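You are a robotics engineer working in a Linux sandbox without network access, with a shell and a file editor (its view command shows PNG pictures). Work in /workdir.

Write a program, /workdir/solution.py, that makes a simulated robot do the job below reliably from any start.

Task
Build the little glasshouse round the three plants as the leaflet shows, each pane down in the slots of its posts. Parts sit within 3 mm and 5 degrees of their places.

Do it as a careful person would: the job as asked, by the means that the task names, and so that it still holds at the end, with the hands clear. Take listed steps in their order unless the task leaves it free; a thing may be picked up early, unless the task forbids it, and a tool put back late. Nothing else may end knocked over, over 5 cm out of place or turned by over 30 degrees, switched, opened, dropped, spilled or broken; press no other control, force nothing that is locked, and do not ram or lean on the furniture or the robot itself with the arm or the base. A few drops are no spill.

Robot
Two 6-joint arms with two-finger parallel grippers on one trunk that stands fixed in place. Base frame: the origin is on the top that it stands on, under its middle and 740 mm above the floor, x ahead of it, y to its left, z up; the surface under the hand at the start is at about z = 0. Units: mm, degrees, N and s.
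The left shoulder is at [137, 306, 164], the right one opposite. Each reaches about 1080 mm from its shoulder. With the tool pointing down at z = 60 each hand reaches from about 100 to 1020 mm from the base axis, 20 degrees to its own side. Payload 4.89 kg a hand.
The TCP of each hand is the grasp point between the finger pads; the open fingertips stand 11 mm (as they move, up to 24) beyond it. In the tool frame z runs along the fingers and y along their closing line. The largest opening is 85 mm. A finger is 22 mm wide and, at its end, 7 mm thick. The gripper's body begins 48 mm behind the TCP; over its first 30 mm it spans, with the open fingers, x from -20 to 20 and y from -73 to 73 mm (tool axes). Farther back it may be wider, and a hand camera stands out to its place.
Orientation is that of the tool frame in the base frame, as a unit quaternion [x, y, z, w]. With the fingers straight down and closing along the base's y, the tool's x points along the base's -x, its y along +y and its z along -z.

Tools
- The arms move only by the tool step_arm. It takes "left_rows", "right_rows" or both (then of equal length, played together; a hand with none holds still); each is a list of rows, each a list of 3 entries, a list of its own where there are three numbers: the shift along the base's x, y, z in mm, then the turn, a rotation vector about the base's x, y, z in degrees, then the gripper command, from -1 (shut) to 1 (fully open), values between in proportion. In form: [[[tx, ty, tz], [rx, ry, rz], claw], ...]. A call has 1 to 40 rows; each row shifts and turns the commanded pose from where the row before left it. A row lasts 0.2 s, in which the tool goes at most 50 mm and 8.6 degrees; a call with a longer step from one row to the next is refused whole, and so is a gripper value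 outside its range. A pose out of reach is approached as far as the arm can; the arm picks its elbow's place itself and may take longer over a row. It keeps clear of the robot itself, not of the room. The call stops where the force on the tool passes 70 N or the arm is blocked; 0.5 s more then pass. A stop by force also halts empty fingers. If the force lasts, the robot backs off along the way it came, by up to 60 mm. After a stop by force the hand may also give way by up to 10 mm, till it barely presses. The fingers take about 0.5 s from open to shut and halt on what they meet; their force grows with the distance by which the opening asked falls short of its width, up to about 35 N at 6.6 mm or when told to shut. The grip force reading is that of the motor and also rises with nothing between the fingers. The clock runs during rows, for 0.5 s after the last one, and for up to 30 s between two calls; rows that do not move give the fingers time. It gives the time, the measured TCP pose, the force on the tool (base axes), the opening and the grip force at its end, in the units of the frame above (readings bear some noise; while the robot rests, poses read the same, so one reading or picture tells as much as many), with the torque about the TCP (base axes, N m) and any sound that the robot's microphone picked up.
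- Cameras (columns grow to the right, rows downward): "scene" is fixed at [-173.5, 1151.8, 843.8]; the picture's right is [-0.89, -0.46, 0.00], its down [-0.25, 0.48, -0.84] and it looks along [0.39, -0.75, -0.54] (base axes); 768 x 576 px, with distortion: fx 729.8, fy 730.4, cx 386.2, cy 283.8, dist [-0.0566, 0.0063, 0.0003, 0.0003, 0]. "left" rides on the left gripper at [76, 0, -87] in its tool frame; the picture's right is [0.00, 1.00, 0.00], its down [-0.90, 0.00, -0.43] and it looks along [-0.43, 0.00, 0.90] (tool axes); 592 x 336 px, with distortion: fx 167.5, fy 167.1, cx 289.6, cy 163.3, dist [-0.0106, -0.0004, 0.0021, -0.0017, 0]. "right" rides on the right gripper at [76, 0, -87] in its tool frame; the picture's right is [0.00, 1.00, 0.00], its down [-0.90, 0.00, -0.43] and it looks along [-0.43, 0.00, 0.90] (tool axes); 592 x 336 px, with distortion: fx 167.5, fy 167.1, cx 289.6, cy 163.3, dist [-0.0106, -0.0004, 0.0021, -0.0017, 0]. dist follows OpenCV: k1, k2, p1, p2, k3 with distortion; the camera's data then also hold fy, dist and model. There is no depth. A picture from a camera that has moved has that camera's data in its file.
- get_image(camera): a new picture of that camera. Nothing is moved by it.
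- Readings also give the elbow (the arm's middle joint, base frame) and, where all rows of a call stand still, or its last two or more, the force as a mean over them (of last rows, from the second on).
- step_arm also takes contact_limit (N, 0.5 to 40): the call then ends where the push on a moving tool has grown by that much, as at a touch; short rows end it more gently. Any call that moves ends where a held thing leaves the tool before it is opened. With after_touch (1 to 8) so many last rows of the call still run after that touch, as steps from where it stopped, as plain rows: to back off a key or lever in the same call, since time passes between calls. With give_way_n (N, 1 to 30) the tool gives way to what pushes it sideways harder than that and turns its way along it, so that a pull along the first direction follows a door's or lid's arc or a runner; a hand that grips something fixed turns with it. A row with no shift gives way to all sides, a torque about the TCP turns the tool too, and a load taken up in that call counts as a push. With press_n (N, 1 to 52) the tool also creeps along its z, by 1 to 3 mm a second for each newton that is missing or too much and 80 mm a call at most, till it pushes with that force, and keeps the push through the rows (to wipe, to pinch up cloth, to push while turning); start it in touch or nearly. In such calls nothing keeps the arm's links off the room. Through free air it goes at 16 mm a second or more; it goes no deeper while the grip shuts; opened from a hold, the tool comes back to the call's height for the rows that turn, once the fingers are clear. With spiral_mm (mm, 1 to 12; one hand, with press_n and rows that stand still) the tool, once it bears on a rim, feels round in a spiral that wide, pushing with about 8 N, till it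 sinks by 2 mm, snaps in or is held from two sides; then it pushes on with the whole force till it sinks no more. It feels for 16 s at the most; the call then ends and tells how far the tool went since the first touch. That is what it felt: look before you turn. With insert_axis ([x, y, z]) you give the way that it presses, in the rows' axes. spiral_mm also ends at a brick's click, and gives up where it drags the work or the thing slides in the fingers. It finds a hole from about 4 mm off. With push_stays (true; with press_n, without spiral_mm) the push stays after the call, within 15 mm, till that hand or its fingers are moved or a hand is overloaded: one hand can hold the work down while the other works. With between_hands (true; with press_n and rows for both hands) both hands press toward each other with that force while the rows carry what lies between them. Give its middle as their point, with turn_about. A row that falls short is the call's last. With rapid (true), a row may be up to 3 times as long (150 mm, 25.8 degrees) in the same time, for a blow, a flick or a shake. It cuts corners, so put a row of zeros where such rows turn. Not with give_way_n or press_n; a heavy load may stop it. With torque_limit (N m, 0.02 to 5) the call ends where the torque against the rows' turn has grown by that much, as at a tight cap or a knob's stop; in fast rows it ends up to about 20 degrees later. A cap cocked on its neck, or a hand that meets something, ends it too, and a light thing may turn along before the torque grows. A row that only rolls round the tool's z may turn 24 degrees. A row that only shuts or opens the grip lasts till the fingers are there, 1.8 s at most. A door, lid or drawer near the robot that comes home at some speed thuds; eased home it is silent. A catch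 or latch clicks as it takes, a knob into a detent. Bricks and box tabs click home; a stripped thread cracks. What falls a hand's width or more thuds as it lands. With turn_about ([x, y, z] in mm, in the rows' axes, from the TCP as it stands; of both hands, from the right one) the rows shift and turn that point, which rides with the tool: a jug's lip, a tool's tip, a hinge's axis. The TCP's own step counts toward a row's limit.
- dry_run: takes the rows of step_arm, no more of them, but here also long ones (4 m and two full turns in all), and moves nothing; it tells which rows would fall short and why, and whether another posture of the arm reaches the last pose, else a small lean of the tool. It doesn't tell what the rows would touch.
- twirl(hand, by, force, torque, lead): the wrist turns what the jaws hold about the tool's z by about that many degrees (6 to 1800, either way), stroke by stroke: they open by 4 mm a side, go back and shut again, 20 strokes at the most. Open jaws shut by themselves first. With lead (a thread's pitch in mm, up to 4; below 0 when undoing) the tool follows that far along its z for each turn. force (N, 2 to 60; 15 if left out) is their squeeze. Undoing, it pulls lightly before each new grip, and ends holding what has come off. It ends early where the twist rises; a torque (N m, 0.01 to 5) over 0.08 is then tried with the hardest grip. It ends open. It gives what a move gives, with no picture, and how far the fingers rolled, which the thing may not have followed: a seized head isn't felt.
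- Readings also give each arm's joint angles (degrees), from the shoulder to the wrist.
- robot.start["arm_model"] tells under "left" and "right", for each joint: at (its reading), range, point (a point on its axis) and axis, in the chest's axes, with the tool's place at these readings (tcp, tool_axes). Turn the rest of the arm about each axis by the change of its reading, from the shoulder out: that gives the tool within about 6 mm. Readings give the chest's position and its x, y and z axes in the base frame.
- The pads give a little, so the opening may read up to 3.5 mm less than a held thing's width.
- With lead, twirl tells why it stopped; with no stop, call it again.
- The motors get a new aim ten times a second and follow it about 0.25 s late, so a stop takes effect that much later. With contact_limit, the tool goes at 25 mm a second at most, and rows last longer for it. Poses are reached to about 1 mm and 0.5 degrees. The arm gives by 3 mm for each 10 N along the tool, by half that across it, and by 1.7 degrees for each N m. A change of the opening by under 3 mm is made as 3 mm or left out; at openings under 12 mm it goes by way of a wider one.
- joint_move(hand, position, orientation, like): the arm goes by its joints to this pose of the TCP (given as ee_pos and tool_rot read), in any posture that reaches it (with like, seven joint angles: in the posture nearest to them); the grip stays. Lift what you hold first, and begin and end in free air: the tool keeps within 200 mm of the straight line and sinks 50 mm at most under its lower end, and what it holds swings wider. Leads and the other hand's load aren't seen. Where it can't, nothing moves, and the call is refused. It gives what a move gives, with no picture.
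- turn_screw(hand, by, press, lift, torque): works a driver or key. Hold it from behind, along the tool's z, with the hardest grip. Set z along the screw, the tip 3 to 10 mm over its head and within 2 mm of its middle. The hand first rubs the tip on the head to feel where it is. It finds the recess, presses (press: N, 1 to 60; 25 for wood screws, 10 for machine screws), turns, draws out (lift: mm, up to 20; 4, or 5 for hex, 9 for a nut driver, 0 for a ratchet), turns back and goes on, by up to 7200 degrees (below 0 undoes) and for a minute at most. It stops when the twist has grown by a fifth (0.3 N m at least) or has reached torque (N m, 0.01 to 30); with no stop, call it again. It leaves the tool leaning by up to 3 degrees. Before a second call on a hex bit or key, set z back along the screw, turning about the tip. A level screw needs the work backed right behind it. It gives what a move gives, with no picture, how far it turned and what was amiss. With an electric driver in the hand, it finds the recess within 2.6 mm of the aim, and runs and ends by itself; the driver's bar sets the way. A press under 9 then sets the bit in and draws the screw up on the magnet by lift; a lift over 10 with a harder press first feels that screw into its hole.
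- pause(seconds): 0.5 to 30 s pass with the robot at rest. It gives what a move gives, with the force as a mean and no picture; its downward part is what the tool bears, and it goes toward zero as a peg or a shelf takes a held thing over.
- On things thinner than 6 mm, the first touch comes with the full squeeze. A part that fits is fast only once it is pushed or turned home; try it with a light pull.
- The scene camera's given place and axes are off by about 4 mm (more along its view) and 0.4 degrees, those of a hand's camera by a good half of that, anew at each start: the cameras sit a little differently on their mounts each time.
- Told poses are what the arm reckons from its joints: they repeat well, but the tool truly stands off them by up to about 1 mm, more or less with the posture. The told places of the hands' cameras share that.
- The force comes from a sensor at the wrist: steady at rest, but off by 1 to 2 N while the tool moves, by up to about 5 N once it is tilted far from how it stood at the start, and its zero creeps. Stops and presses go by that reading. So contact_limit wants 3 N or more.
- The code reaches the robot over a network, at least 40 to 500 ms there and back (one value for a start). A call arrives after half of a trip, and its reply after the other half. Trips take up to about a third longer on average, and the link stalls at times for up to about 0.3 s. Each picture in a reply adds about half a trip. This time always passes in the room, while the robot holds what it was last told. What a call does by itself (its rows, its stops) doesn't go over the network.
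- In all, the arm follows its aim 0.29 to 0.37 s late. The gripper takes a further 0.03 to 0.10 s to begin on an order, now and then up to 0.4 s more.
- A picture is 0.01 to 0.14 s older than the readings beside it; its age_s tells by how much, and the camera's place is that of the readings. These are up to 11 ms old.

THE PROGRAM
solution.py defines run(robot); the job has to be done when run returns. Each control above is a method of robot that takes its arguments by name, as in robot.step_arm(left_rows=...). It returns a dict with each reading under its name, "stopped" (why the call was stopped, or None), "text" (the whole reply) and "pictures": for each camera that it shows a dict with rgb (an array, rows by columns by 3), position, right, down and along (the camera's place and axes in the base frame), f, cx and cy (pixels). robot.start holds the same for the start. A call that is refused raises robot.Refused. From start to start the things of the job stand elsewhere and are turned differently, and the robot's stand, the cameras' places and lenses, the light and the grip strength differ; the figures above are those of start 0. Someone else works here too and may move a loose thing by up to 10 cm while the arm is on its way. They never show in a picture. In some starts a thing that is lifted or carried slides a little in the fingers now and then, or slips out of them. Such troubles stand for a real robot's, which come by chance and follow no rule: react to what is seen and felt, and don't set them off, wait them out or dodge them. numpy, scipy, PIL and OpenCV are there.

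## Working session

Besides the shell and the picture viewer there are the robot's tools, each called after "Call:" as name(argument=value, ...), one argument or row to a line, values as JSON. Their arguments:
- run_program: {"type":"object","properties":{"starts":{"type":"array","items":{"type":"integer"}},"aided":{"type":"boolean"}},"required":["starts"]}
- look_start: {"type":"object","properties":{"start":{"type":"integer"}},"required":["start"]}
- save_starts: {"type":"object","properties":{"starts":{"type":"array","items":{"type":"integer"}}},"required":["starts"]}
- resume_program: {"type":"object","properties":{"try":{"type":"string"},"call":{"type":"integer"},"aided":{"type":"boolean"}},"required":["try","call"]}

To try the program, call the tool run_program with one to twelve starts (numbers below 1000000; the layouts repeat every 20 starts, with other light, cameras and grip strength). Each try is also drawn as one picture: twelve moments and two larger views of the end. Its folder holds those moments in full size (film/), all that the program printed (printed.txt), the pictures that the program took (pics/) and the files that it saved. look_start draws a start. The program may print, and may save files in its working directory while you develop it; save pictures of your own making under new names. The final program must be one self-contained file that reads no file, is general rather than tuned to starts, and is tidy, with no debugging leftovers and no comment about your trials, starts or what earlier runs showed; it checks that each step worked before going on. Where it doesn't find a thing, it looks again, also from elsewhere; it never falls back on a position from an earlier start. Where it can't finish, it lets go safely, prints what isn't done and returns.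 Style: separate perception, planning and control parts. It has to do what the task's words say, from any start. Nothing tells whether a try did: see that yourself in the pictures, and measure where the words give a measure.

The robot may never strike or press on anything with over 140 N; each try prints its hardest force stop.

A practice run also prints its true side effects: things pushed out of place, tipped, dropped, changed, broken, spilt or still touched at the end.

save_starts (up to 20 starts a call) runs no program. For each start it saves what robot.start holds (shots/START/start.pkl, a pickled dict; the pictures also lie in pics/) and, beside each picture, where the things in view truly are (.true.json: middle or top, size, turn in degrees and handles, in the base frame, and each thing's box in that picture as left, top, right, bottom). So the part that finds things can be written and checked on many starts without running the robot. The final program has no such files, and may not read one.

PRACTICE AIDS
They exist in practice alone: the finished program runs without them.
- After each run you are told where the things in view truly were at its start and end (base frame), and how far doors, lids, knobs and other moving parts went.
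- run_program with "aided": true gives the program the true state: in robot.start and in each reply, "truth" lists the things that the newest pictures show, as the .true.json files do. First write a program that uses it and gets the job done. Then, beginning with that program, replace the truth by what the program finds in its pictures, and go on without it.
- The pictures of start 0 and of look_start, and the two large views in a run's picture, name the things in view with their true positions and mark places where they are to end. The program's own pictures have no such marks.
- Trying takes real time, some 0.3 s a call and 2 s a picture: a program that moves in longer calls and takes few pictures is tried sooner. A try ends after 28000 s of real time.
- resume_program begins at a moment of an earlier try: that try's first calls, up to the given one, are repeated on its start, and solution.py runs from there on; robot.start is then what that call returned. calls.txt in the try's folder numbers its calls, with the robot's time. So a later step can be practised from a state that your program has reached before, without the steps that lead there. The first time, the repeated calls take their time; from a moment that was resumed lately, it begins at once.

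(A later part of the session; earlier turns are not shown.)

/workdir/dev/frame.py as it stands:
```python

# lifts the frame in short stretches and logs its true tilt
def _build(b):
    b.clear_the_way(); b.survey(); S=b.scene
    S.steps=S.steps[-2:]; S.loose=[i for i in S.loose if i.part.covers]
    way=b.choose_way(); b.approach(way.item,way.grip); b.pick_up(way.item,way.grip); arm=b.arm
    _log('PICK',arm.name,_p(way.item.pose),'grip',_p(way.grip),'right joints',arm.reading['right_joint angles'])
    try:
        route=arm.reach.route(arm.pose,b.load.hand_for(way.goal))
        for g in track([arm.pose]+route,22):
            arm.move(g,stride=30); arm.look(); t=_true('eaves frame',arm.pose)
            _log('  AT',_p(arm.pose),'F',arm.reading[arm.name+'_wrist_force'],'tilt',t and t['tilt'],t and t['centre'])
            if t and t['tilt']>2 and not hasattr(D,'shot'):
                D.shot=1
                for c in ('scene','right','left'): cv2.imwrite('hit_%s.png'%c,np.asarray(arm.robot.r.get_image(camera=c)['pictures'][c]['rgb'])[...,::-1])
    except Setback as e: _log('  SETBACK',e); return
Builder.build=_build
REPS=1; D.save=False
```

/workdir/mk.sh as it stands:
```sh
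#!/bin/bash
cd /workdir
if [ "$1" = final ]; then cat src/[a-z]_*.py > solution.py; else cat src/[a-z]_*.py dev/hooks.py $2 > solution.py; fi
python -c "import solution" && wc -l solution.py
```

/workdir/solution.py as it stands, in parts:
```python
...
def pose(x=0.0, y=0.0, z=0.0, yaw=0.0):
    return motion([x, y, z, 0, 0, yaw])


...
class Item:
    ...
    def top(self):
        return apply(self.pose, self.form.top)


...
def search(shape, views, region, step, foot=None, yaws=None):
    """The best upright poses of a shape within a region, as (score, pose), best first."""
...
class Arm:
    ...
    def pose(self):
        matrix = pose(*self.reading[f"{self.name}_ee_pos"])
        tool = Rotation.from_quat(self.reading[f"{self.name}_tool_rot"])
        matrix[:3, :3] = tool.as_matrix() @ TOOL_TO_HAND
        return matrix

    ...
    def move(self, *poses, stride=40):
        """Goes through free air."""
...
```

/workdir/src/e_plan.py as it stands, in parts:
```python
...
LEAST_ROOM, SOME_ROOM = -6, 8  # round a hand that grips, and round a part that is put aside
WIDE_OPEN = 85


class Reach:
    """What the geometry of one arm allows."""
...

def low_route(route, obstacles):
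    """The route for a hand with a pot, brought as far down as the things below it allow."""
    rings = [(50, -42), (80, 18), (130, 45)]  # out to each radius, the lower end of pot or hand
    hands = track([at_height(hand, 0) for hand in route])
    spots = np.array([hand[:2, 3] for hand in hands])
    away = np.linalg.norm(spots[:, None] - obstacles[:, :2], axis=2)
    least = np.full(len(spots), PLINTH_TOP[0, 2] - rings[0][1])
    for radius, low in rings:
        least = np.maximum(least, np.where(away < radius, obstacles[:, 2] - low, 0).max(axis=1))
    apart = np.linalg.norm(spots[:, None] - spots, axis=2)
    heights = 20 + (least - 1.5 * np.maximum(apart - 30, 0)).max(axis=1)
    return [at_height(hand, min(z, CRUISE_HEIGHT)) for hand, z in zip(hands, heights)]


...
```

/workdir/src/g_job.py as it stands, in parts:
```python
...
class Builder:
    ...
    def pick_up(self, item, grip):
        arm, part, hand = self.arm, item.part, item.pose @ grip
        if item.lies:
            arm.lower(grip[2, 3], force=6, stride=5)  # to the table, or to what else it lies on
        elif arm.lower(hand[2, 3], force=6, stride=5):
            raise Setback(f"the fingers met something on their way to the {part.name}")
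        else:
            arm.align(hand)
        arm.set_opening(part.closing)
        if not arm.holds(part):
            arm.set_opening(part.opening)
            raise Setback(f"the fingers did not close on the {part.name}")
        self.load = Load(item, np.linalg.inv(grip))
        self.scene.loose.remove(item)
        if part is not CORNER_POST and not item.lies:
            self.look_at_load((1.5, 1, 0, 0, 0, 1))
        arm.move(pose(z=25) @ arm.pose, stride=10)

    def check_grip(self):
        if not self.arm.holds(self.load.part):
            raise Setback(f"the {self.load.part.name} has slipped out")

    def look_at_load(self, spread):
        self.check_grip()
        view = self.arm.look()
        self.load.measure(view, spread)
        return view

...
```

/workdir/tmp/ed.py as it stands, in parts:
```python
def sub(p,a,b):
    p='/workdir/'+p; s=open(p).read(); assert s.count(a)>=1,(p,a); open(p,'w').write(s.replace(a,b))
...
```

Call:
run_program(
  starts=[66,79,69,50],
  aided=true,
)

```text
start 66: the program ran to its end; ended at 142 s after 106 calls; force stops 0; side effects: case frame is still touched; picture: runs/033_start66/film.png
truly, at the start (base frame, mm): slate plinth middle [369.0, 21.0, 12.0], turned -97.0 degrees; small maroon houseleek middle [523.0, -96.0, 31.0], turned -1.0 degrees; small red-tipped echeveria middle [529.0, 62.0, 29.0], turned -14.0 degrees; corner post middle [549.0, 337.0, 70.0], turned -89.0 degrees; corner post middle [550.0, 287.0, 70.0], turned -89.0 degrees; corner post middle [551.0, 237.0, 70.0], turned -89.0 degrees; corner post middle [552.0, 187.0, 70.0], turned -89.0 degrees; long pane middle [386.0, 276.0, 56.0], turned -77.0 degrees; long pane middle [347.0, 267.0, 56.0], turned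 -77.0 degrees; short pane middle [308.0, 258.0, 56.0], turned -77.0 degrees; short pane middle [269.0, 248.0, 56.0], turned -77.0 degrees; eaves frame middle [291.0, -263.0, 8.0], turned -162.0 degrees; gabled roof middle [498.0, -271.0, 39.0], turned -91.0 degrees; glasshouse leaflet middle [686.0, -80.0, 133.0], turned -90.0 degrees; potted ball-shaped echeveria middle [717.0, 425.0, 42.0], turned -88.0 degrees; potted yellow-green haworthia middle [732.0, 330.0, 39.0], turned -81.0 degrees
truly, at the end (base frame, mm): slate plinth middle [369.0, 21.0, 12.0], turned -97.0 degrees; small maroon houseleek middle [523.0, -96.0, 31.0], turned -1.0 degrees; small spiky haworthia middle [181.0, -24.0, 33.0], turned -64.0 degrees; small red-tipped echeveria middle [529.0, 62.0, 29.0], turned -14.0 degrees; corner post middle [549.0, 337.0, 70.0], turned -89.0 degrees; corner post middle [550.0, 287.0, 70.0], turned -89.0 degrees; corner post middle [551.0, 237.0, 70.0], turned -89.0 degrees; corner post middle [552.0, 187.0, 70.0], turned -89.0 degrees; long pane middle [386.0, 276.0, 56.0], turned -77.0 degrees; long pane middle [347.0, 267.0, 56.0], turned -77.0 degrees; short pane middle [308.0, 258.0, 56.0], turned -77.0 degrees; short pane middle [269.0, 248.0, 56.0], turned -77.0 degrees; eaves frame middle [368.0, 21.0, 242.0], turned 82.0 degrees; gabled roof middle [498.0, -271.0, 39.0], turned -91.0 degrees; pane holder middle [326.0, 262.0, 11.0], turned -77.0 degrees; corner post holder middle [551.0, 262.0, 11.0], turned -89.0 degrees
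The glasshouse is built.

start 79: the program ran to its end; ended at 113 s after 103 calls; force stops 0; side effects: case frame is still touched; picture: runs/033_start79/film.png
truly, at the start (base frame, mm): slate plinth middle [320.0, -44.0, 12.0], turned -92.0 degrees; small maroon houseleek middle [499.0, -104.0, 31.0], turned 141.0 degrees; small spiky haworthia middle [152.0, 208.0, 33.0], turned -130.0 degrees; small red-tipped echeveria middle [454.0, 15.0, 29.0], turned 169.0 degrees; corner post middle [555.0, 286.0, 70.0], turned -84.0 degrees; corner post middle [560.0, 236.0, 70.0], turned -84.0 degrees; corner post middle [566.0, 187.0, 70.0], turned -84.0 degrees; corner post middle [572.0, 137.0, 70.0], turned -84.0 degrees; long pane middle [428.0, 181.0, 56.0], turned -94.0 degrees; long pane middle [388.0, 184.0, 56.0], turned -94.0 degrees; short pane middle [348.0, 187.0, 56.0], turned -94.0 degrees; short pane middle [308.0, 190.0, 56.0], turned -94.0 degrees; eaves frame middle [234.0, -337.0, 8.0], turned 126.0 degrees; gabled roof middle [480.0, -310.0, 39.0], turned -94.0 degrees; potted yellow-green haworthia middle [732.0, 280.0, 39.0], turned -81.0 degrees; potted ball-shaped echeveria middle [717.0, 375.0, 42.0], turned -88.0 degrees
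truly, at the end (base frame, mm): slate plinth middle [320.0, -44.0, 12.0], turned -92.0 degrees; small maroon houseleek middle [499.0, -104.0, 31.0], turned 141.0 degrees; small spiky haworthia middle [152.0, 208.0, 33.0], turned -130.0 degrees; small red-tipped echeveria middle [454.0, 15.0, 29.0], turned 169.0 degrees; corner post middle [555.0, 286.0, 70.0], turned -84.0 degrees; corner post middle [560.0, 236.0, 70.0], turned -84.0 degrees; corner post middle [566.0, 187.0, 70.0], turned -84.0 degrees; corner post middle [572.0, 137.0, 70.0], turned -84.0 degrees; long pane middle [428.0, 181.0, 56.0], turned -94.0 degrees; long pane middle [388.0, 184.0, 56.0], turned -94.0 degrees; short pane middle [348.0, 187.0, 56.0], turned -94.0 degrees; short pane middle [308.0, 190.0, 56.0], turned -94.0 degrees; eaves frame middle [319.0, -45.0, 247.0], turned 88.0 degrees; gabled roof middle [480.0, -310.0, 39.0], turned -94.0 degrees; pane holder middle [366.0, 186.0, 11.0], turned -94.0 degrees; glasshouse leaflet middle [686.0, -130.0, 133.0], turned -90.0 degrees
The glasshouse is built.

start 69: the program ran to its end; ended at 120 s after 102 calls; force stops 0; side effects: case frame is still touched; picture: runs/033_start69/film.png
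truly, at the start (base frame, mm): slate plinth middle [252.0, -41.0, 12.0], turned -90.0 degrees; small maroon houseleek middle [429.0, -118.0, 31.0], turned 23.0 degrees; small spiky haworthia middle [466.0, -50.0, 33.0], turned 178.0 degrees; small red-tipped echeveria middle [495.0, 243.0, 29.0], turned 102.0 degrees; corner post middle [379.0, 199.0, 70.0], turned -75.0 degrees; corner post middle [392.0, 151.0, 70.0], turned -75.0 degrees; corner post middle [405.0, 103.0, 70.0], turned -75.0 degrees; corner post middle [418.0, 55.0, 70.0], turned -75.0 degrees; long pane middle [305.0, 213.0, 56.0], turned -87.0 degrees; long pane middle [266.0, 211.0, 56.0], turned -87.0 degrees; short pane middle [226.0, 209.0, 56.0], turned -87.0 degrees; short pane middle [186.0, 207.0, 56.0], turned -87.0 degrees; eaves frame middle [228.0, -273.0, 8.0], turned 79.0 degrees; gabled roof middle [445.0, -306.0, 39.0], turned -86.0 degrees; glasshouse leaflet middle [636.0, -130.0, 133.0], turned -90.0 degrees; potted ball-shaped echeveria middle [667.0, 375.0, 42.0], turned -88.0 degrees
truly, at the end (base frame, mm): slate plinth middle [252.0, -41.0, 12.0], turned -90.0 degrees; small maroon houseleek middle [429.0, -118.0, 31.0], turned 23.0 degrees; small spiky haworthia middle [466.0, -50.0, 33.0], turned 178.0 degrees; small red-tipped echeveria middle [495.0, 243.0, 29.0], turned 102.0 degrees; corner post middle [379.0, 199.0, 70.0], turned -75.0 degrees; corner post middle [392.0, 151.0, 70.0], turned -75.0 degrees; corner post middle [405.0, 103.0, 70.0], turned -75.0 degrees; corner post middle [418.0, 55.0, 70.0], turned -75.0 degrees; long pane middle [305.0, 213.0, 56.0], turned -87.0 degrees; long pane middle [266.0, 211.0, 56.0], turned -87.0 degrees; short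 pane middle [226.0, 209.0, 56.0], turned -87.0 degrees; short pane middle [186.0, 207.0, 56.0], turned -87.0 degrees; eaves frame middle [252.0, -40.0, 239.0], turned -90.0 degrees; gabled roof middle [445.0, -306.0, 39.0], turned -86.0 degrees; corner post holder middle [399.0, 127.0, 11.0], turned -75.0 degrees; pane holder middle [243.0, 210.0, 11.0], turned -87.0 degrees
The glasshouse is built.

start 50: the program ran to its end; ended at 124 s after 106 calls; force stops 0; side effects: case frame is still touched; picture: runs/033_start50/film.png
truly, at the start (base frame, mm): slate plinth middle [231.0, 15.0, 12.0], turned -172.0 degrees; small maroon houseleek middle [489.0, -89.0, 31.0], turned -58.0 degrees; small spiky haworthia middle [393.0, 139.0, 33.0], turned 12.0 degrees; small red-tipped echeveria middle [391.0, -47.0, 29.0], turned -173.0 degrees; corner post middle [549.0, 343.0, 70.0], turned -97.0 degrees; corner post middle [543.0, 293.0, 70.0], turned -97.0 degrees; corner post middle [537.0, 243.0, 70.0], turned -97.0 degrees; corner post middle [531.0, 194.0, 70.0], turned -97.0 degrees; long pane middle [402.0, 281.0, 56.0], turned -97.0 degrees; long pane middle [363.0, 286.0, 56.0], turned -97.0 degrees; short pane middle [323.0, 291.0, 56.0], turned -97.0 degrees; short pane middle [283.0, 296.0, 56.0], turned -97.0 degrees; eaves frame middle [221.0, -213.0, 8.0], turned 104.0 degrees; gabled roof middle [491.0, -254.0, 39.0], turned -92.0 degrees; glasshouse leaflet middle [682.0, -84.0, 133.0], turned -89.0 degrees; corner post holder middle [540.0, 268.0, 11.0], turned -97.0 degrees
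truly, at the end (base frame, mm): slate plinth middle [231.0, 15.0, 12.0], turned -172.0 degrees; small maroon houseleek middle [489.0, -89.0, 31.0], turned -58.0 degrees; small spiky haworthia middle [393.0, 139.0, 33.0], turned 12.0 degrees; small red-tipped echeveria middle [391.0, -47.0, 29.0], turned -173.0 degrees; corner post middle [549.0, 343.0, 70.0], turned -97.0 degrees; corner post middle [543.0, 293.0, 70.0], turned -97.0 degrees; corner post middle [537.0, 243.0, 70.0], turned -97.0 degrees; corner post middle [531.0, 194.0, 70.0], turned -97.0 degrees; long pane middle [402.0, 281.0, 56.0], turned -97.0 degrees; long pane middle [363.0, 286.0, 56.0], turned -97.0 degrees; short pane middle [323.0, 291.0, 56.0], turned -97.0 degrees; short pane middle [283.0, 296.0, 56.0], turned -97.0 degrees; eaves frame middle [231.0, 14.0, 248.0], turned -172.0 degrees; gabled roof middle [491.0, -254.0, 39.0], turned -92.0 degrees; pane holder middle [341.0, 289.0, 11.0], turned -97.0 degrees
The glasshouse is built.
```

```bash
cd /workdir; python - <<'EOF'
import re,numpy as np
for s in (66,79,69,50):
    print('==',s)
    prev=None
    for l in open(f'runs/033_start{s}/log.txt'):
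        if l.startswith('PICK'): print(l.strip()[:70])
        m=re.match(r'\s+AT (\[.*?\]) F (\[.*?\]) tilt (\S+) (.*)',l)
        if m:
            p,F,t,c=eval(m[1]),eval(m[2]),eval(m[3]),eval(m[4])
            dz=c[2]-p[2] if c else None
            dev=np.linalg.norm(np.array(F)-(0,0,-1.3))
            key=(t,round(dz/3) if dz is not None else None)
            if dev>2.2 or prev is None or t!=prev[0] or (dz is not None and prev[1] is not None and abs(dz-prev[1])>2): print('  ',p,F,'tilt',t,'dz',dz)
            prev=(t,dz)
EOF
```

```text
== 66
PICK left [291, -263, 0, 18] grip [0, -55, 26, 0] right joints [63.0, 
   [308, -315, 51, 18] [0.3, -0.6, -2.1] tilt 0 dz -18.0
   [308, -315, 158, 18] [-0.2, -0.5, -1.7] tilt 1 dz -18.0
   [308, -314, 180, 18] [0.1, -0.7, -1.4] tilt 0 dz -18.0
   [310, -165, 265, -11] [0.8, -0.6, -1.7] tilt 1 dz -17.0
   [310, -144, 265, -20] [0.1, -1.2, -1.3] tilt 0 dz -17.0
   [313, -36, 265, -69] [0.7, -0.6, -1.3] tilt 1 dz -23.0
   [312, -14, 265, -79] [0.0, -1.1, -1.6] tilt 0 dz -23.0
   [313, 7, 264, -88] [0.4, -1.3, -1.6] tilt 1 dz -22.0
   [314, 28, 265, -98] [0.2, -1.2, -1.3] tilt 0 dz -22.0
== 79
PICK left [235, -337, 0, -54] grip [0, 55, 26, 0] right joints [62.8, 
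   [280, -304, 51, -54] [-0.8, -0.4, -1.8] tilt 0 dz -18.0
   [280, -304, 221, -54] [-0.9, 0.4, -1.6] tilt 1 dz -18.0
   [280, -304, 244, -54] [-0.2, 0.3, -1.7] tilt 0 dz -18.0
== 69
PICK left [227, -273, 0, 79] grip [0, 55, 26, 0] right joints [62.7, -
   [174, -263, 50, 79] [-0.5, 0.2, -1.3] tilt 0 dz -17.0
   [189, -258, 265, 79] [-0.6, 0.2, -1.1] tilt 1 dz -18.0
   [206, -253, 265, 79] [-0.2, 0.4, -1.2] tilt 0 dz -17.0
   [286, -188, 264, 42] [-0.1, 0.1, -1.1] tilt 1 dz -17.0
   [290, -167, 265, 23] [-0.3, -0.1, -1.2] tilt 0 dz -18.0
   [291, -146, 265, 4] [-0.3, 0.0, -1.4] tilt 1 dz -26.0
== 50
PICK left [221, -214, 0, -76] grip [0, -55, 26, 0] right joints [63.1,
   [167, -228, 50, -76] [0.0, 0.1, -2.2] tilt 0 dz -17.0
   [167, -227, 179, -76] [-0.1, 0.2, -2.0] tilt 1 dz -16.0
   [168, -228, 201, -76] [-0.2, 0.3, -1.7] tilt 0 dz -17.0
   [168, -228, 266, -76] [-0.3, 0.2, -1.7] tilt 1 dz -17.0
   [200, -228, 265, -76] [-0.6, 0.2, -1.6] tilt 0 dz -16.0
   [217, -227, 265, -76] [-0.1, 0.5, -1.3] tilt 1 dz -16.0
   [238, -227, 265, -76] [-0.4, 0.3, -1.2] tilt 0 dz -17.0
   [281, -210, 265, -68] [-0.2, -0.5, -1.1] tilt 1 dz -16.0
   [280, -190, 265, -59] [0.2, -0.4, -1.2] tilt 0 dz -16.0
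   [281, -135, 265, -34] [0.0, -0.1, -1.3] tilt 1 dz -16.0
   [279, -116, 265, -26] [0.2, -0.5, -1.3] tilt 0 dz -17.0
```

```bash
cd /workdir; cp tmp/solution_v2.py solution.py; python - <<'EOF'
import glob,re,os
n=0
for d in sorted(glob.glob('runs/*_start*')):
    p=open(d+'/printed.txt').read() if os.path.exists(d+'/printed.txt') else ''
    lg=open(d+'/log.txt').read() if os.path.exists(d+'/log.txt') else ''
    n+=1
    if 'slipped' in p or 'slipped' in lg:
        steps=[];cur=None
        for l in lg.splitlines():
            if l.startswith('STEP'): cur=' '.join(l.split()[1:4])
            if 'left the tool' in l or ('SETBACK' in l and 'slipped' in l and 'a part' not in l):
                m=re.search(r'\} (\[.*?\])',l); steps.append((cur,m[1] if m else ''))
        print(d[5:],p.count('slipped'),steps,'|',p.strip().splitlines()[-1][:60] if p.strip() else '')
print(n)
EOF
```

```text
016_start54 1 [('8 long pane', '[340.6, 409.1, 250.6]')] | The glasshouse is built.
018_start41 1 [] | Not done: corner post, long pane, long pane, short pane, sho
019_start41 2 [('3 corner post', '[474.7, 186.3, 243.9]'), ('7 long pane', '[367.8, 246.5, 219.7]')] | The glasshouse is built.
019_start76 1 [('0 white pot', '[379.6, 122.5, 117.4]')] | Not done: white pot, yellow pot, blue pot, corner post, corn
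023_start114 1 [('2 blue pot', '[480.7, 80.3, 85.4]')] | Not done: corner post, long pane, long pane, short pane, sho
024_start102 3 [('6 corner post', '[436.3, -85.0, 265.5]'), ('6 corner post', '[426.1, -120.9, 50.8]'), ('6 corner post', '[425.2, -122.8, 175.8]')] | The glasshouse is built.
026_start114 2 [('6 corner post', '[470.3, 56.2, 176.3]'), ('6 corner post', '[455.9, 116.3, 50.9]')] | The glasshouse is built.
026_start117 1 [('1 yellow pot', '[315.1, 404.1, 85.1]')] | Not done: yellow pot, blue pot, corner post, corner post, co
028_start201 1 [('11 eaves frame', '[182.7, -300.1, 71.5]'), ('11 eaves frame', '[197.5, -309.3, 51.4]')] | The glasshouse is built.
028_start207 1 [('11 eaves frame', '[178.4, -167.0, 50.2]')] | The glasshouse is built.
029_start72 1 [] | The glasshouse is built.
029_start75 2 [] | The glasshouse is built.
029_start90 1 [] | The glasshouse is built.
030_start64 1 [] | The glasshouse is built.
030_start66 1 [] | Not done: eaves frame, roof.
030_start67 2 [] | The glasshouse is built.
147
```

```bash
cd /workdir; cat src/b_shapes.py; cat dev/topple.py; cat tmp/ed.py tmp/lg.sh
```

```text
# ======================================================================================
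# What the things look like
# ======================================================================================


@dataclass(eq=False)
class Shape:
    """The look of a thing, in its own frame."""

    edges: np.ndarray  # samples of the edges that show from above
    patches: list  # (colour or "edge", weight, samples); a negative weight speaks against it
    period: float  # it looks the same after this turn; 0 if it is round
    foot: float = 0.0  # the height of its foot before the build
    edge_weight: float = 1.0  # how much the edges count beside the patches
    ink: tuple = None  # how the colour changes into the thing; its outlines run anticlockwise
    depth: float = 0.0  # how far that colour reaches down its sides


GREEN_INK = (-1.3, 2.0, -0.7)
SOCKETS = [(-85, -55), (85, -55), (85, 55), (-85, 55)]
WELLS = [(-52, 0), (0, 0), (52, 0)]
NAMEPLATE = line((-30, -75, 12), (30, -75, 12))[:, :3]

PLINTH = Shape(
    edges=rectangle(105, 75, 24),
    patches=[("slate", 1.0, area(95, 65, 24, 12)), ("slate", -1.0, rectangle(122, 92, 24, 12))],
    period=180,
)

LEAFLET_LEAN = 0.505  # how far its face leans back for each mm of height
LEAFLET = Shape(
    edges=np.vstack([line((0, -210, 0), (0, 210, 0), 10)]),
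    patches=[("pale", 0.5, repeated(area(0, 200, z), [(12 + LEAFLET_LEAN * z, 0)])) for z in (0, 60)]
    + [("pale", -0.5, repeated(area(0, 200, 0), [(-14, 0)]))]
    + [("pale", -0.5, repeated(area(10, 5, 0), [(16, -226), (16, 226)]))],
    period=360,
    edge_weight=0.5,
)


def pot_shape(own, ink):
    """A pot is told from the others by the colour of its wall, the white one by its plant."""
    wall, plant = np.vstack([circle(17, 12), circle(19, 28)]), area(8, 8, 52, 4)
    marks = [("maroon", 0.8, plant), ("yellow", 2.5, wall), ("blue", 3.0, wall)]
    patches = [(colour, weight * (1 if colour == own else -1), at) for colour, weight, at in marks]
    return Shape(circle(20, 45), patches + [("dark", 0.5, circle(17, 45))], period=0, ink=ink)


def lying_pot_shape(own):
    """A pot on its side, with its plant towards +x."""
    sides = [line((-21, s * 16.5, 19), (19, s * 21.5, 19), 2) for s in (-1, 1)]
    beside = repeated(area(12, 0, 19, 4), [(-4, -27), (-4, 27)])
    behind, plant = (repeated(area(2, 8, 19, 4), [(x, 0)]) for x in (-33, 29))
    patches = [
        (own, 1.5, repeated(area(16, 12, 19, 4), [(-2, 0)])),
        (own, -1.5, np.vstack([beside, behind, plant])),
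        ("wood", -0.6, plant),
        ("wood", 0.3, behind),
    ]
    return Shape(np.vstack([*sides, line((-22, -12, 16), (-22, 12, 16))]), patches, period=360)


POST_TOP = mirrored([(4.4, 3.2), (9.4, 3.2), (9.4, 9.4), (3.2, 9.4), (3.2, 4.4)])
POST_CORNERS = repeated(area(1, 1, 126, 2), [(0, 0)] + mirrored([(6.3, 6.3)]))
POST = Shape(
    edges=outline(POST_TOP, 126, 2),
    patches=[("metal", 0.5, POST_CORNERS), ("metal", -0.5, rectangle(16, 16, 126))],
    period=90,
    foot=7,
)
LYING_POST = Shape(
    edges=rectangle(63, 9.7, 20),
    patches=[("metal", 0.6, area(58, 6, 20, 6)), ("metal", -0.6, rectangle(72, 20, 20))],
    period=180,
    edge_weight=0.4,
)
POST_FOOT = Shape(line((-10, 8, 0), (-10, -8, 0), 0.5), [], period=360, ink=(0.6, 0.6, 0.6))


def pane_shape(half_length):
    ends = [line((s * half_length, -s, 99), (s * half_length, s, 99), 0.25) for s in (-1, 1)]
    rail = np.vstack([rectangle(half_length, 2, 99), *ends])
    beyond = repeated(area(6, 0, 99, 2), [(-half_length - 12, 0), (half_length + 12, 0)])
    patches = [
        ("green", 1.0, area(half_length - 2, 0, 99, 3)),
        ("green", -0.7, repeated(area(half_length, 0, 99), [(0, -8), (0, 8)])),
        ("green", -1.2, beyond),
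        ("edge", 0.6, rectangle(half_length + 1, 3, 16)),  # its slot in the rack
    ]
    return Shape(rail, patches, period=180, foot=6, edge_weight=0.5, ink=GREEN_INK, depth=5.5)


FRAME_OUTSIDE = [(91, 40.5), (99.5, 40.5), (99.5, 69.5), (70.5, 69.5), (70.5, 61)]
FRAME_INSIDE = [(79, 40.5), (70.5, 40.5), (70.5, 49)]
FRAME = Shape(
    edges=np.vstack([outline(mirrored(FRAME_OUTSIDE), 16), outline(mirrored(FRAME_INSIDE)[::-1], 16)]),
    patches=[
        ("green", 0.6, rectangle(85, 55, 16)),
        ("green", 0.4, repeated(area(8, 8, 16), SOCKETS)),
        ("green", -1.0, area(60, 32, 16)),
    ],
    period=180,
    edge_weight=0.5,
    ink=GREEN_INK,
)

RIDGE = np.vstack([line((s * 36, y, 58.5), (s * 90, y, 58.5)) for s in (-1, 1) for y in (-3, 3)])
ROOF = Shape(
    edges=np.vstack([rectangle(94.7, 64.7, 12.7), RIDGE, rectangle(24.5, 6.6, 78, 3)]),
    patches=[("yellow", 1.0, area(20, 3, 78, 4)), ("green", 1.0, rectangle(92, 62, 12.7))],
    period=180,
)

POST_TOPS = repeated(outline(POST_TOP, 132, 2), SOCKETS)
PLINTH_WITH_POSTS = Shape(np.vstack([PLINTH.edges, POST_TOPS]), [], period=180)
PLINTH_WITH_FRAME = Shape(np.vstack([PLINTH.edges, FRAME.edges + (0, 0, 124, 0, 0, 0)]), [], period=180)



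# lays one pot and one post down on their first pick, then lets the program recover; stops after the posts
_carry=Builder.carry_to
def _c(b,where):
    arm=b.arm; part=b.load.part
    if not hasattr(D,'rng'):
        D.rng=np.random.default_rng(int(abs(b.scene.plinth[0,3])*1000)); D.todo={int(D.rng.integers(0,3)),int(D.rng.integers(3,7))}
    rng=D.rng; k=13-len(b.scene.steps)
    if k in D.todo:
        D.todo.remove(k); h=arm.pose; _log('  INJECT')
        if part in POTS:
            arm.move(at_height(h,110)); yaw=arm.reach.heading(h)+rng.uniform(-150,150)
            arm.move(*arm.reach.route(arm.pose,pose(*h[:2,3],0,yaw)))
            g=pose(*h[:2,3],120,yaw)@motion([0,0,0,0,-50,0])
            if arm.can_follow([g]): arm.move(g)
        else:
            route=track(arm.reach.route(h,b.load.hand_for(where)),10); O=b.scene.obstacles()
            free=[g for g in route if g[2,3]>255 and level_gap([g[:3,3]],O)>35]
            arm.move(at_height(h,262))
            if free:
                g=free[rng.integers(len(free))]; arm.move(g); arm.move(at_height(g,170)@motion([0,0,0,0,rng.choice([-14,14]),0]))
        arm.set_opening(70); arm.move(arm.reach.cruise(arm.pose)); raise Setback('injected drop')
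    _carry(b,where)
Builder.carry_to=_c
def _build(b):
    b.retry(b.clear_the_way); b.retry(b.survey)
    while len(b.scene.steps)>6: b.retry(b.do_step)
Builder.build=_build
def sub(p,a,b):
    p='/workdir/'+p; s=open(p).read(); assert s.count(a)>=1,(p,a); open(p,'w').write(s.replace(a,b))
def between(p,a,b,new):
    p='/workdir/'+p; s=open(p).read(); i=s.index(a); j=s.index(b,i) if b else len(s); open(p,'w').write(s[:i]+new+s[j:])
#!/bin/bash
# compact log view
sed -E "s/stopped in row [0-9]+ \((left|right) hand\): the force on the tool changed.*/TOUCH/; s/stopped in row [0-9]+ \((left|right) hand\): //; s/\[\('stopped.*//; s/'contact_limit': //; s/ M \[[^]]*\]//; s/-0\.0/0/g; s/0\.0([],])/0\1/g; s/, / /g" /workdir/runs/$1/log.txt | cut -c1-${2:-150}
```

```bash
cd /workdir/tmp && python - <<'EOF'
from ed import sub
sub('src/e_plan.py','''WIDE_OPEN = 85

''','''FOOT_RADIUS = 102  # an arm's foot bulges out almost this far, a little above the table
WIDE_OPEN = 85

''')
sub('src/e_plan.py','''def low_route(route, obstacles):''','''def step_from_feet(item):
    """The level shift that takes an item on the table out from under the arms' feet."""
    away = np.vstack([item.top()[:, :2] - Reach(side).base for side in (1, -1)])
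    nearest = min(away, key=np.linalg.norm)
    stretch = FOOT_RADIUS / np.linalg.norm(nearest) - 1
    return pose(*nearest * stretch) if stretch > 0 and item.pose[2, 3] <= 0 else pose()


def low_route(route, obstacles):''')
sub('src/g_job.py','''            self.look_at_load((1.5, 1, 0, 0, 0, 1))
        arm.move(pose(z=25) @ arm.pose, stride=10)
''','''            self.look_at_load((1.5, 1, 0, 0, 0, 1))
        self.lift_off(item)

    def lift_off(self, item):
        """Raises the load a little, and on the way takes it clear of the arms' feet."""
        shift, raised = step_from_feet(item), pose(z=6) @ self.arm.pose
        item.pose = shift @ item.pose
        self.arm.move(raised, shift @ raised, pose(z=19) @ shift @ raised, stride=10)
''')
EOF
cd /workdir; ./mk.sh final; diff tmp/solution_v2.py solution.py; ./mk.sh dev dev/frame.py
```

```text
1629 solution.py
912a913
> FOOT_RADIUS = 102  # an arm's foot bulges out almost this far, a little above the table
1026a1028,1035
> def step_from_feet(item):
>     """The level shift that takes an item on the table out from under the arms' feet."""
>     away = np.vstack([item.top()[:, :2] - Reach(side).base for side in (1, -1)])
>     nearest = min(away, key=np.linalg.norm)
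>     stretch = FOOT_RADIUS / np.linalg.norm(nearest) - 1
>     return pose(*nearest * stretch) if stretch > 0 and item.pose[2, 3] <= 0 else pose()
> 
> 
1486c1495,1501
<         arm.move(pose(z=25) @ arm.pose, stride=10)
---
>         self.lift_off(item)
> 
>     def lift_off(self, item):
>         """Raises the load a little, and on the way takes it clear of the arms' feet."""
>         shift, raised = step_from_feet(item), pose(z=6) @ self.arm.pose
>         item.pose = shift @ item.pose
>         self.arm.move(raised, shift @ raised, pose(z=19) @ shift @ raised, stride=10)
1741 solution.py
```

Call:
run_program(
  starts=[61,41,201],
  aided=true,
)

```text
start 61: the program ran to its end; ended at 78 s after 35 calls; force stops 0; side effects: none; picture: runs/034_start61/film.png
truly, at the start (base frame, mm): slate plinth middle [296.0, -24.0, 12.0], turned -93.0 degrees; small maroon houseleek middle [129.0, -116.0, 31.0], turned -170.0 degrees; small spiky haworthia middle [463.0, -59.0, 33.0], turned -179.0 degrees; small red-tipped echeveria middle [580.0, 98.0, 29.0], turned -131.0 degrees; corner post middle [475.0, 235.0, 70.0], turned -90.0 degrees; corner post middle [475.0, 185.0, 70.0], turned -90.0 degrees; corner post middle [476.0, 135.0, 70.0], turned -90.0 degrees; corner post middle [476.0, 85.0, 70.0], turned -90.0 degrees; long pane middle [366.0, 245.0, 56.0], turned -74.0 degrees; long pane middle [328.0, 234.0, 56.0], turned -74.0 degrees; short pane middle [289.0, 223.0, 56.0], turned -74.0 degrees; short pane middle [251.0, 212.0, 56.0], turned -74.0 degrees; eaves frame middle [234.0, -320.0, 8.0], turned -111.0 degrees; gabled roof middle [442.0, -307.0, 39.0], turned -87.0 degrees; glasshouse leaflet middle [631.0, -184.0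, 133.0], turned -90.0 degrees; potted yellow-green haworthia middle [682.0, 280.0, 39.0], turned -81.0 degrees
truly, at the end (base frame, mm): slate plinth middle [296.0, -24.0, 12.0], turned -93.0 degrees; small maroon houseleek middle [129.0, -116.0, 31.0], turned -170.0 degrees; small spiky haworthia middle [463.0, -59.0, 33.0], turned -179.0 degrees; small red-tipped echeveria middle [580.0, 98.0, 29.0], turned -131.0 degrees; corner post middle [475.0, 235.0, 70.0], turned -90.0 degrees; corner post middle [475.0, 185.0, 70.0], turned -90.0 degrees; corner post middle [476.0, 135.0, 70.0], turned -90.0 degrees; corner post middle [476.0, 85.0, 70.0], turned -90.0 degrees; long pane middle [366.0, 245.0, 56.0], turned -74.0 degrees; long pane middle [328.0, 234.0, 56.0], turned -74.0 degrees; short pane middle [289.0, 223.0, 56.0], turned -74.0 degrees; short pane middle [251.0, 212.0, 56.0], turned -74.0 degrees; eaves frame middle [226.0, -268.0, 8.0], turned -111.0 degrees; gabled roof middle [442.0, -307.0, 39.0], turned -87.0 degrees
Stopped, because the eaves frame has moved.
Not done: eaves frame, roof.

start 41: the program ran to its end; ended at 129 s after 106 calls; force stops 0; side effects: case frame is still touched; picture: runs/034_start41/film.png
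truly, at the start (base frame, mm): slate plinth middle [296.0, -24.0, 12.0], turned -93.0 degrees; small maroon houseleek middle [129.0, -116.0, 31.0], turned -170.0 degrees; small spiky haworthia middle [463.0, -59.0, 33.0], turned -179.0 degrees; small red-tipped echeveria middle [580.0, 98.0, 29.0], turned -131.0 degrees; corner post middle [475.0, 235.0, 70.0], turned -90.0 degrees; corner post middle [475.0, 185.0, 70.0], turned -90.0 degrees; corner post middle [476.0, 135.0, 70.0], turned -90.0 degrees; corner post middle [476.0, 85.0, 70.0], turned -90.0 degrees; long pane middle [366.0, 245.0, 56.0], turned -74.0 degrees; long pane middle [328.0, 234.0, 56.0], turned -74.0 degrees; short pane middle [289.0, 223.0, 56.0], turned -74.0 degrees; short pane middle [251.0, 212.0, 56.0], turned -74.0 degrees; eaves frame middle [234.0, -320.0, 8.0], turned -111.0 degrees; gabled roof middle [442.0, -307.0, 39.0], turned -87.0 degrees; glasshouse leaflet middle [631.0, -184.0, 133.0], turned -90.0 degrees; corner post holder middle [475.0, 160.0, 11.0], turned -90.0 degrees
truly, at the end (base frame, mm): slate plinth middle [296.0, -24.0, 12.0], turned -93.0 degrees; small maroon houseleek middle [129.0, -116.0, 31.0], turned -170.0 degrees; small spiky haworthia middle [463.0, -59.0, 33.0], turned -179.0 degrees; small red-tipped echeveria middle [580.0, 98.0, 29.0], turned -131.0 degrees; corner post middle [475.0, 235.0, 70.0], turned -90.0 degrees; corner post middle [475.0, 185.0, 70.0], turned -90.0 degrees; corner post middle [476.0, 135.0, 70.0], turned -90.0 degrees; corner post middle [476.0, 85.0, 70.0], turned -90.0 degrees; long pane middle [366.0, 245.0, 56.0], turned -74.0 degrees; long pane middle [328.0, 234.0, 56.0], turned -74.0 degrees; short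 pane middle [289.0, 223.0, 56.0], turned -74.0 degrees; short pane middle [251.0, 212.0, 56.0], turned -74.0 degrees; eaves frame middle [297.0, -24.0, 242.0], turned -94.0 degrees; gabled roof middle [442.0, -307.0, 39.0], turned -87.0 degrees; pane holder middle [307.0, 228.0, 11.0], turned -74.0 degrees; corner post holder middle [475.0, 160.0, 11.0], turned -90.0 degrees
The glasshouse is built.

start 201: the program ran to its end; ended at 120 s after 106 calls; force stops 0; side effects: case frame is still touched; picture: runs/034_start201/film.png
truly, at the start (base frame, mm): slate plinth middle [296.0, -24.0, 12.0], turned -93.0 degrees; small maroon houseleek middle [129.0, -116.0, 31.0], turned -170.0 degrees; small spiky haworthia middle [463.0, -59.0, 33.0], turned -179.0 degrees; small red-tipped echeveria middle [580.0, 98.0, 29.0], turned -131.0 degrees; corner post middle [475.0, 235.0, 70.0], turned -90.0 degrees; corner post middle [475.0, 185.0, 70.0], turned -90.0 degrees; corner post middle [476.0, 135.0, 70.0], turned -90.0 degrees; corner post middle [476.0, 85.0, 70.0], turned -90.0 degrees; long pane middle [366.0, 245.0, 56.0], turned -74.0 degrees; long pane middle [328.0, 234.0, 56.0], turned -74.0 degrees; short pane middle [289.0, 223.0, 56.0], turned -74.0 degrees; short pane middle [251.0, 212.0, 56.0], turned -74.0 degrees; eaves frame middle [234.0, -320.0, 8.0], turned -111.0 degrees; gabled roof middle [442.0, -307.0, 39.0], turned -87.0 degrees; glasshouse leaflet middle [631.0, -184.0, 133.0], turned -90.0 degrees; potted ball-shaped echeveria middle [667.0, 375.0, 42.0], turned -88.0 degrees
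truly, at the end (base frame, mm): slate plinth middle [296.0, -24.0, 12.0], turned -93.0 degrees; small maroon houseleek middle [129.0, -116.0, 31.0], turned -170.0 degrees; small spiky haworthia middle [463.0, -59.0, 33.0], turned -179.0 degrees; small red-tipped echeveria middle [580.0, 98.0, 29.0], turned -131.0 degrees; corner post middle [475.0, 185.0, 70.0], turned -90.0 degrees; corner post middle [476.0, 135.0, 70.0], turned -90.0 degrees; corner post middle [476.0, 85.0, 70.0], turned -90.0 degrees; long pane middle [366.0, 245.0, 56.0], turned -74.0 degrees; long pane middle [328.0, 234.0, 56.0], turned -74.0 degrees; short pane middle [289.0, 223.0, 56.0], turned -74.0 degrees; short pane middle [251.0, 212.0, 56.0], turned -74.0 degrees; eaves frame middle [296.0, -25.0, 239.0], turned -94.0 degrees; gabled roof middle [442.0, -307.0, 39.0], turned -87.0 degrees; pane holder middle [307.0, 228.0, 11.0], turned -74.0 degrees; corner post holder middle [475.0, 160.0, 11.0], turned -90.0 degrees
The glasshouse is built.
```

```bash
cd /workdir; for s in 41 201; do grep -A9 PICK runs/034_start$s/log.txt | cut -c1-100; echo max tilt $(grep ' AT ' runs/034_start$s/log.txt | sed -E 's/.*tilt ([0-9]+).*/\1/' | sort -n | tail -1); done
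```

```text
PICK left [253, -311, 0, -111] grip [0, -55, 26, 0] right joints [62.8, -4.7, 0.0, 33.1, 28.4, 89.9,
  AT [202, -291, 51, -112] F [0.5, 0.4, -1.9] tilt 0 [252.0, -312.0, 33.0]
  AT [202, -291, 72, -112] F [0.5, 0.1, -1.5] tilt 0 [252.0, -312.0, 54.0]
  AT [201, -290, 94, -112] F [0.1, 0.1, -2.3] tilt 0 [251.0, -312.0, 76.0]
  AT [202, -291, 115, -112] F [0.4, 0.0, -2.4] tilt 0 [252.0, -313.0, 97.0]
  AT [202, -290, 136, -112] F [0.1, 0.4, -1.8] tilt 0 [251.0, -312.0, 118.0]
  AT [201, -290, 158, -112] F [0.3, -0.3, -2.2] tilt 0 [251.0, -312.0, 141.0]
  AT [202, -291, 179, -112] F [-0.2, 0.9, -2.0] tilt 0 [252.0, -313.0, 162.0]
  AT [202, -291, 201, -112] F [0.3, 0.0, -2.3] tilt 0 [252.0, -313.0, 183.0]
  AT [201, -291, 222, -112] F [0.0, 0.2, -2.2] tilt 1 [251.0, -312.0, 204.0]
max tilt 1
PICK left [254, -312, 0, -111] grip [0, -55, 26, 0] right joints [62.9, -4.8, 0.0, 33.2, 28.4, 90.0,
  AT [203, -292, 50, -112] F [0.9, 0.3, -1.5] tilt 0 [254.0, -312.0, 32.0]
  AT [203, -292, 72, -112] F [0.0, 0.5, -1.8] tilt 0 [254.0, -312.0, 54.0]
  AT [202, -293, 93, -112] F [0.2, 0.2, -1.5] tilt 0 [254.0, -313.0, 75.0]
  AT [204, -292, 115, -112] F [-0.1, 0.0, -1.4] tilt 0 [255.0, -312.0, 97.0]
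  AT [202, -292, 136, -112] F [-0.3, -0.4, -1.5] tilt 0 [253.0, -312.0, 117.0]
  AT [203, -292, 158, -112] F [0.1, 0.3, -1.2] tilt 0 [254.0, -312.0, 139.0]
  AT [202, -292, 180, -112] F [0.5, 0.0, -1.1] tilt 0 [253.0, -312.0, 161.0]
  AT [203, -292, 200, -112] F [0.1, -0.1, -1.3] tilt 0 [254.0, -311.0, 182.0]
  AT [203, -293, 222, -112] F [0.4, 0.2, -0.9] tilt 0 [254.0, -313.0, 204.0]
max tilt 2
```

```bash
cd /workdir; ./mk.sh final; cp solution.py tmp/solution_v3.py; awk 'length>105' solution.py | wc -l; grep -nE "truth|pickle|open\(|_log|debug" solution.py; cat tmp/chk.py
```

```text
1629 solution.py
0
import numpy as np,sys
# per start: plinth x y yaw | 3 pots x y z | 4 posts, 2 long, 2 short, frame, roof x y z yaw
def check(name,s):
    pl,pots,rest=[np.array(p.split(),float) for p in s.split('|')]; a=np.radians(pl[2]); R=np.array([[np.cos(a),np.sin(a)],[-np.sin(a),np.cos(a)]])
    loc=lambda p:R@(p[:2]-pl[:2]); d=[];t=[]
    for p,x,z in zip(pots.reshape(3,3),(-52,0,52),(37,39,35)): d.append(np.linalg.norm([*(loc(p)-(x,0)),p[2]-z]))
    S=[((85,55),69,0,90)]*4+[((0,55),74,0,180)]*2+[((85,0),74,90,180)]*2+[((0,0),132,0,180),((0,0),172,0,180)]; seen=set()
    for p,(xy,z,y,per) in zip(rest.reshape(10,4),S):
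        l=loc(p); seen.add((z,*(np.sign(l)*xy+0.))); d.append(np.linalg.norm([*(abs(l)-xy),p[2]-z])); t.append(abs((p[3]-pl[2]-y+per/2)%per-per/2))
    print(name,'max off %.1f mm'%max(d),'max turn %.0f deg'%max(t),'distinct places',len(seen)+3)
for l in sys.stdin:
    if l.strip(): check(*l.split(':'))
```

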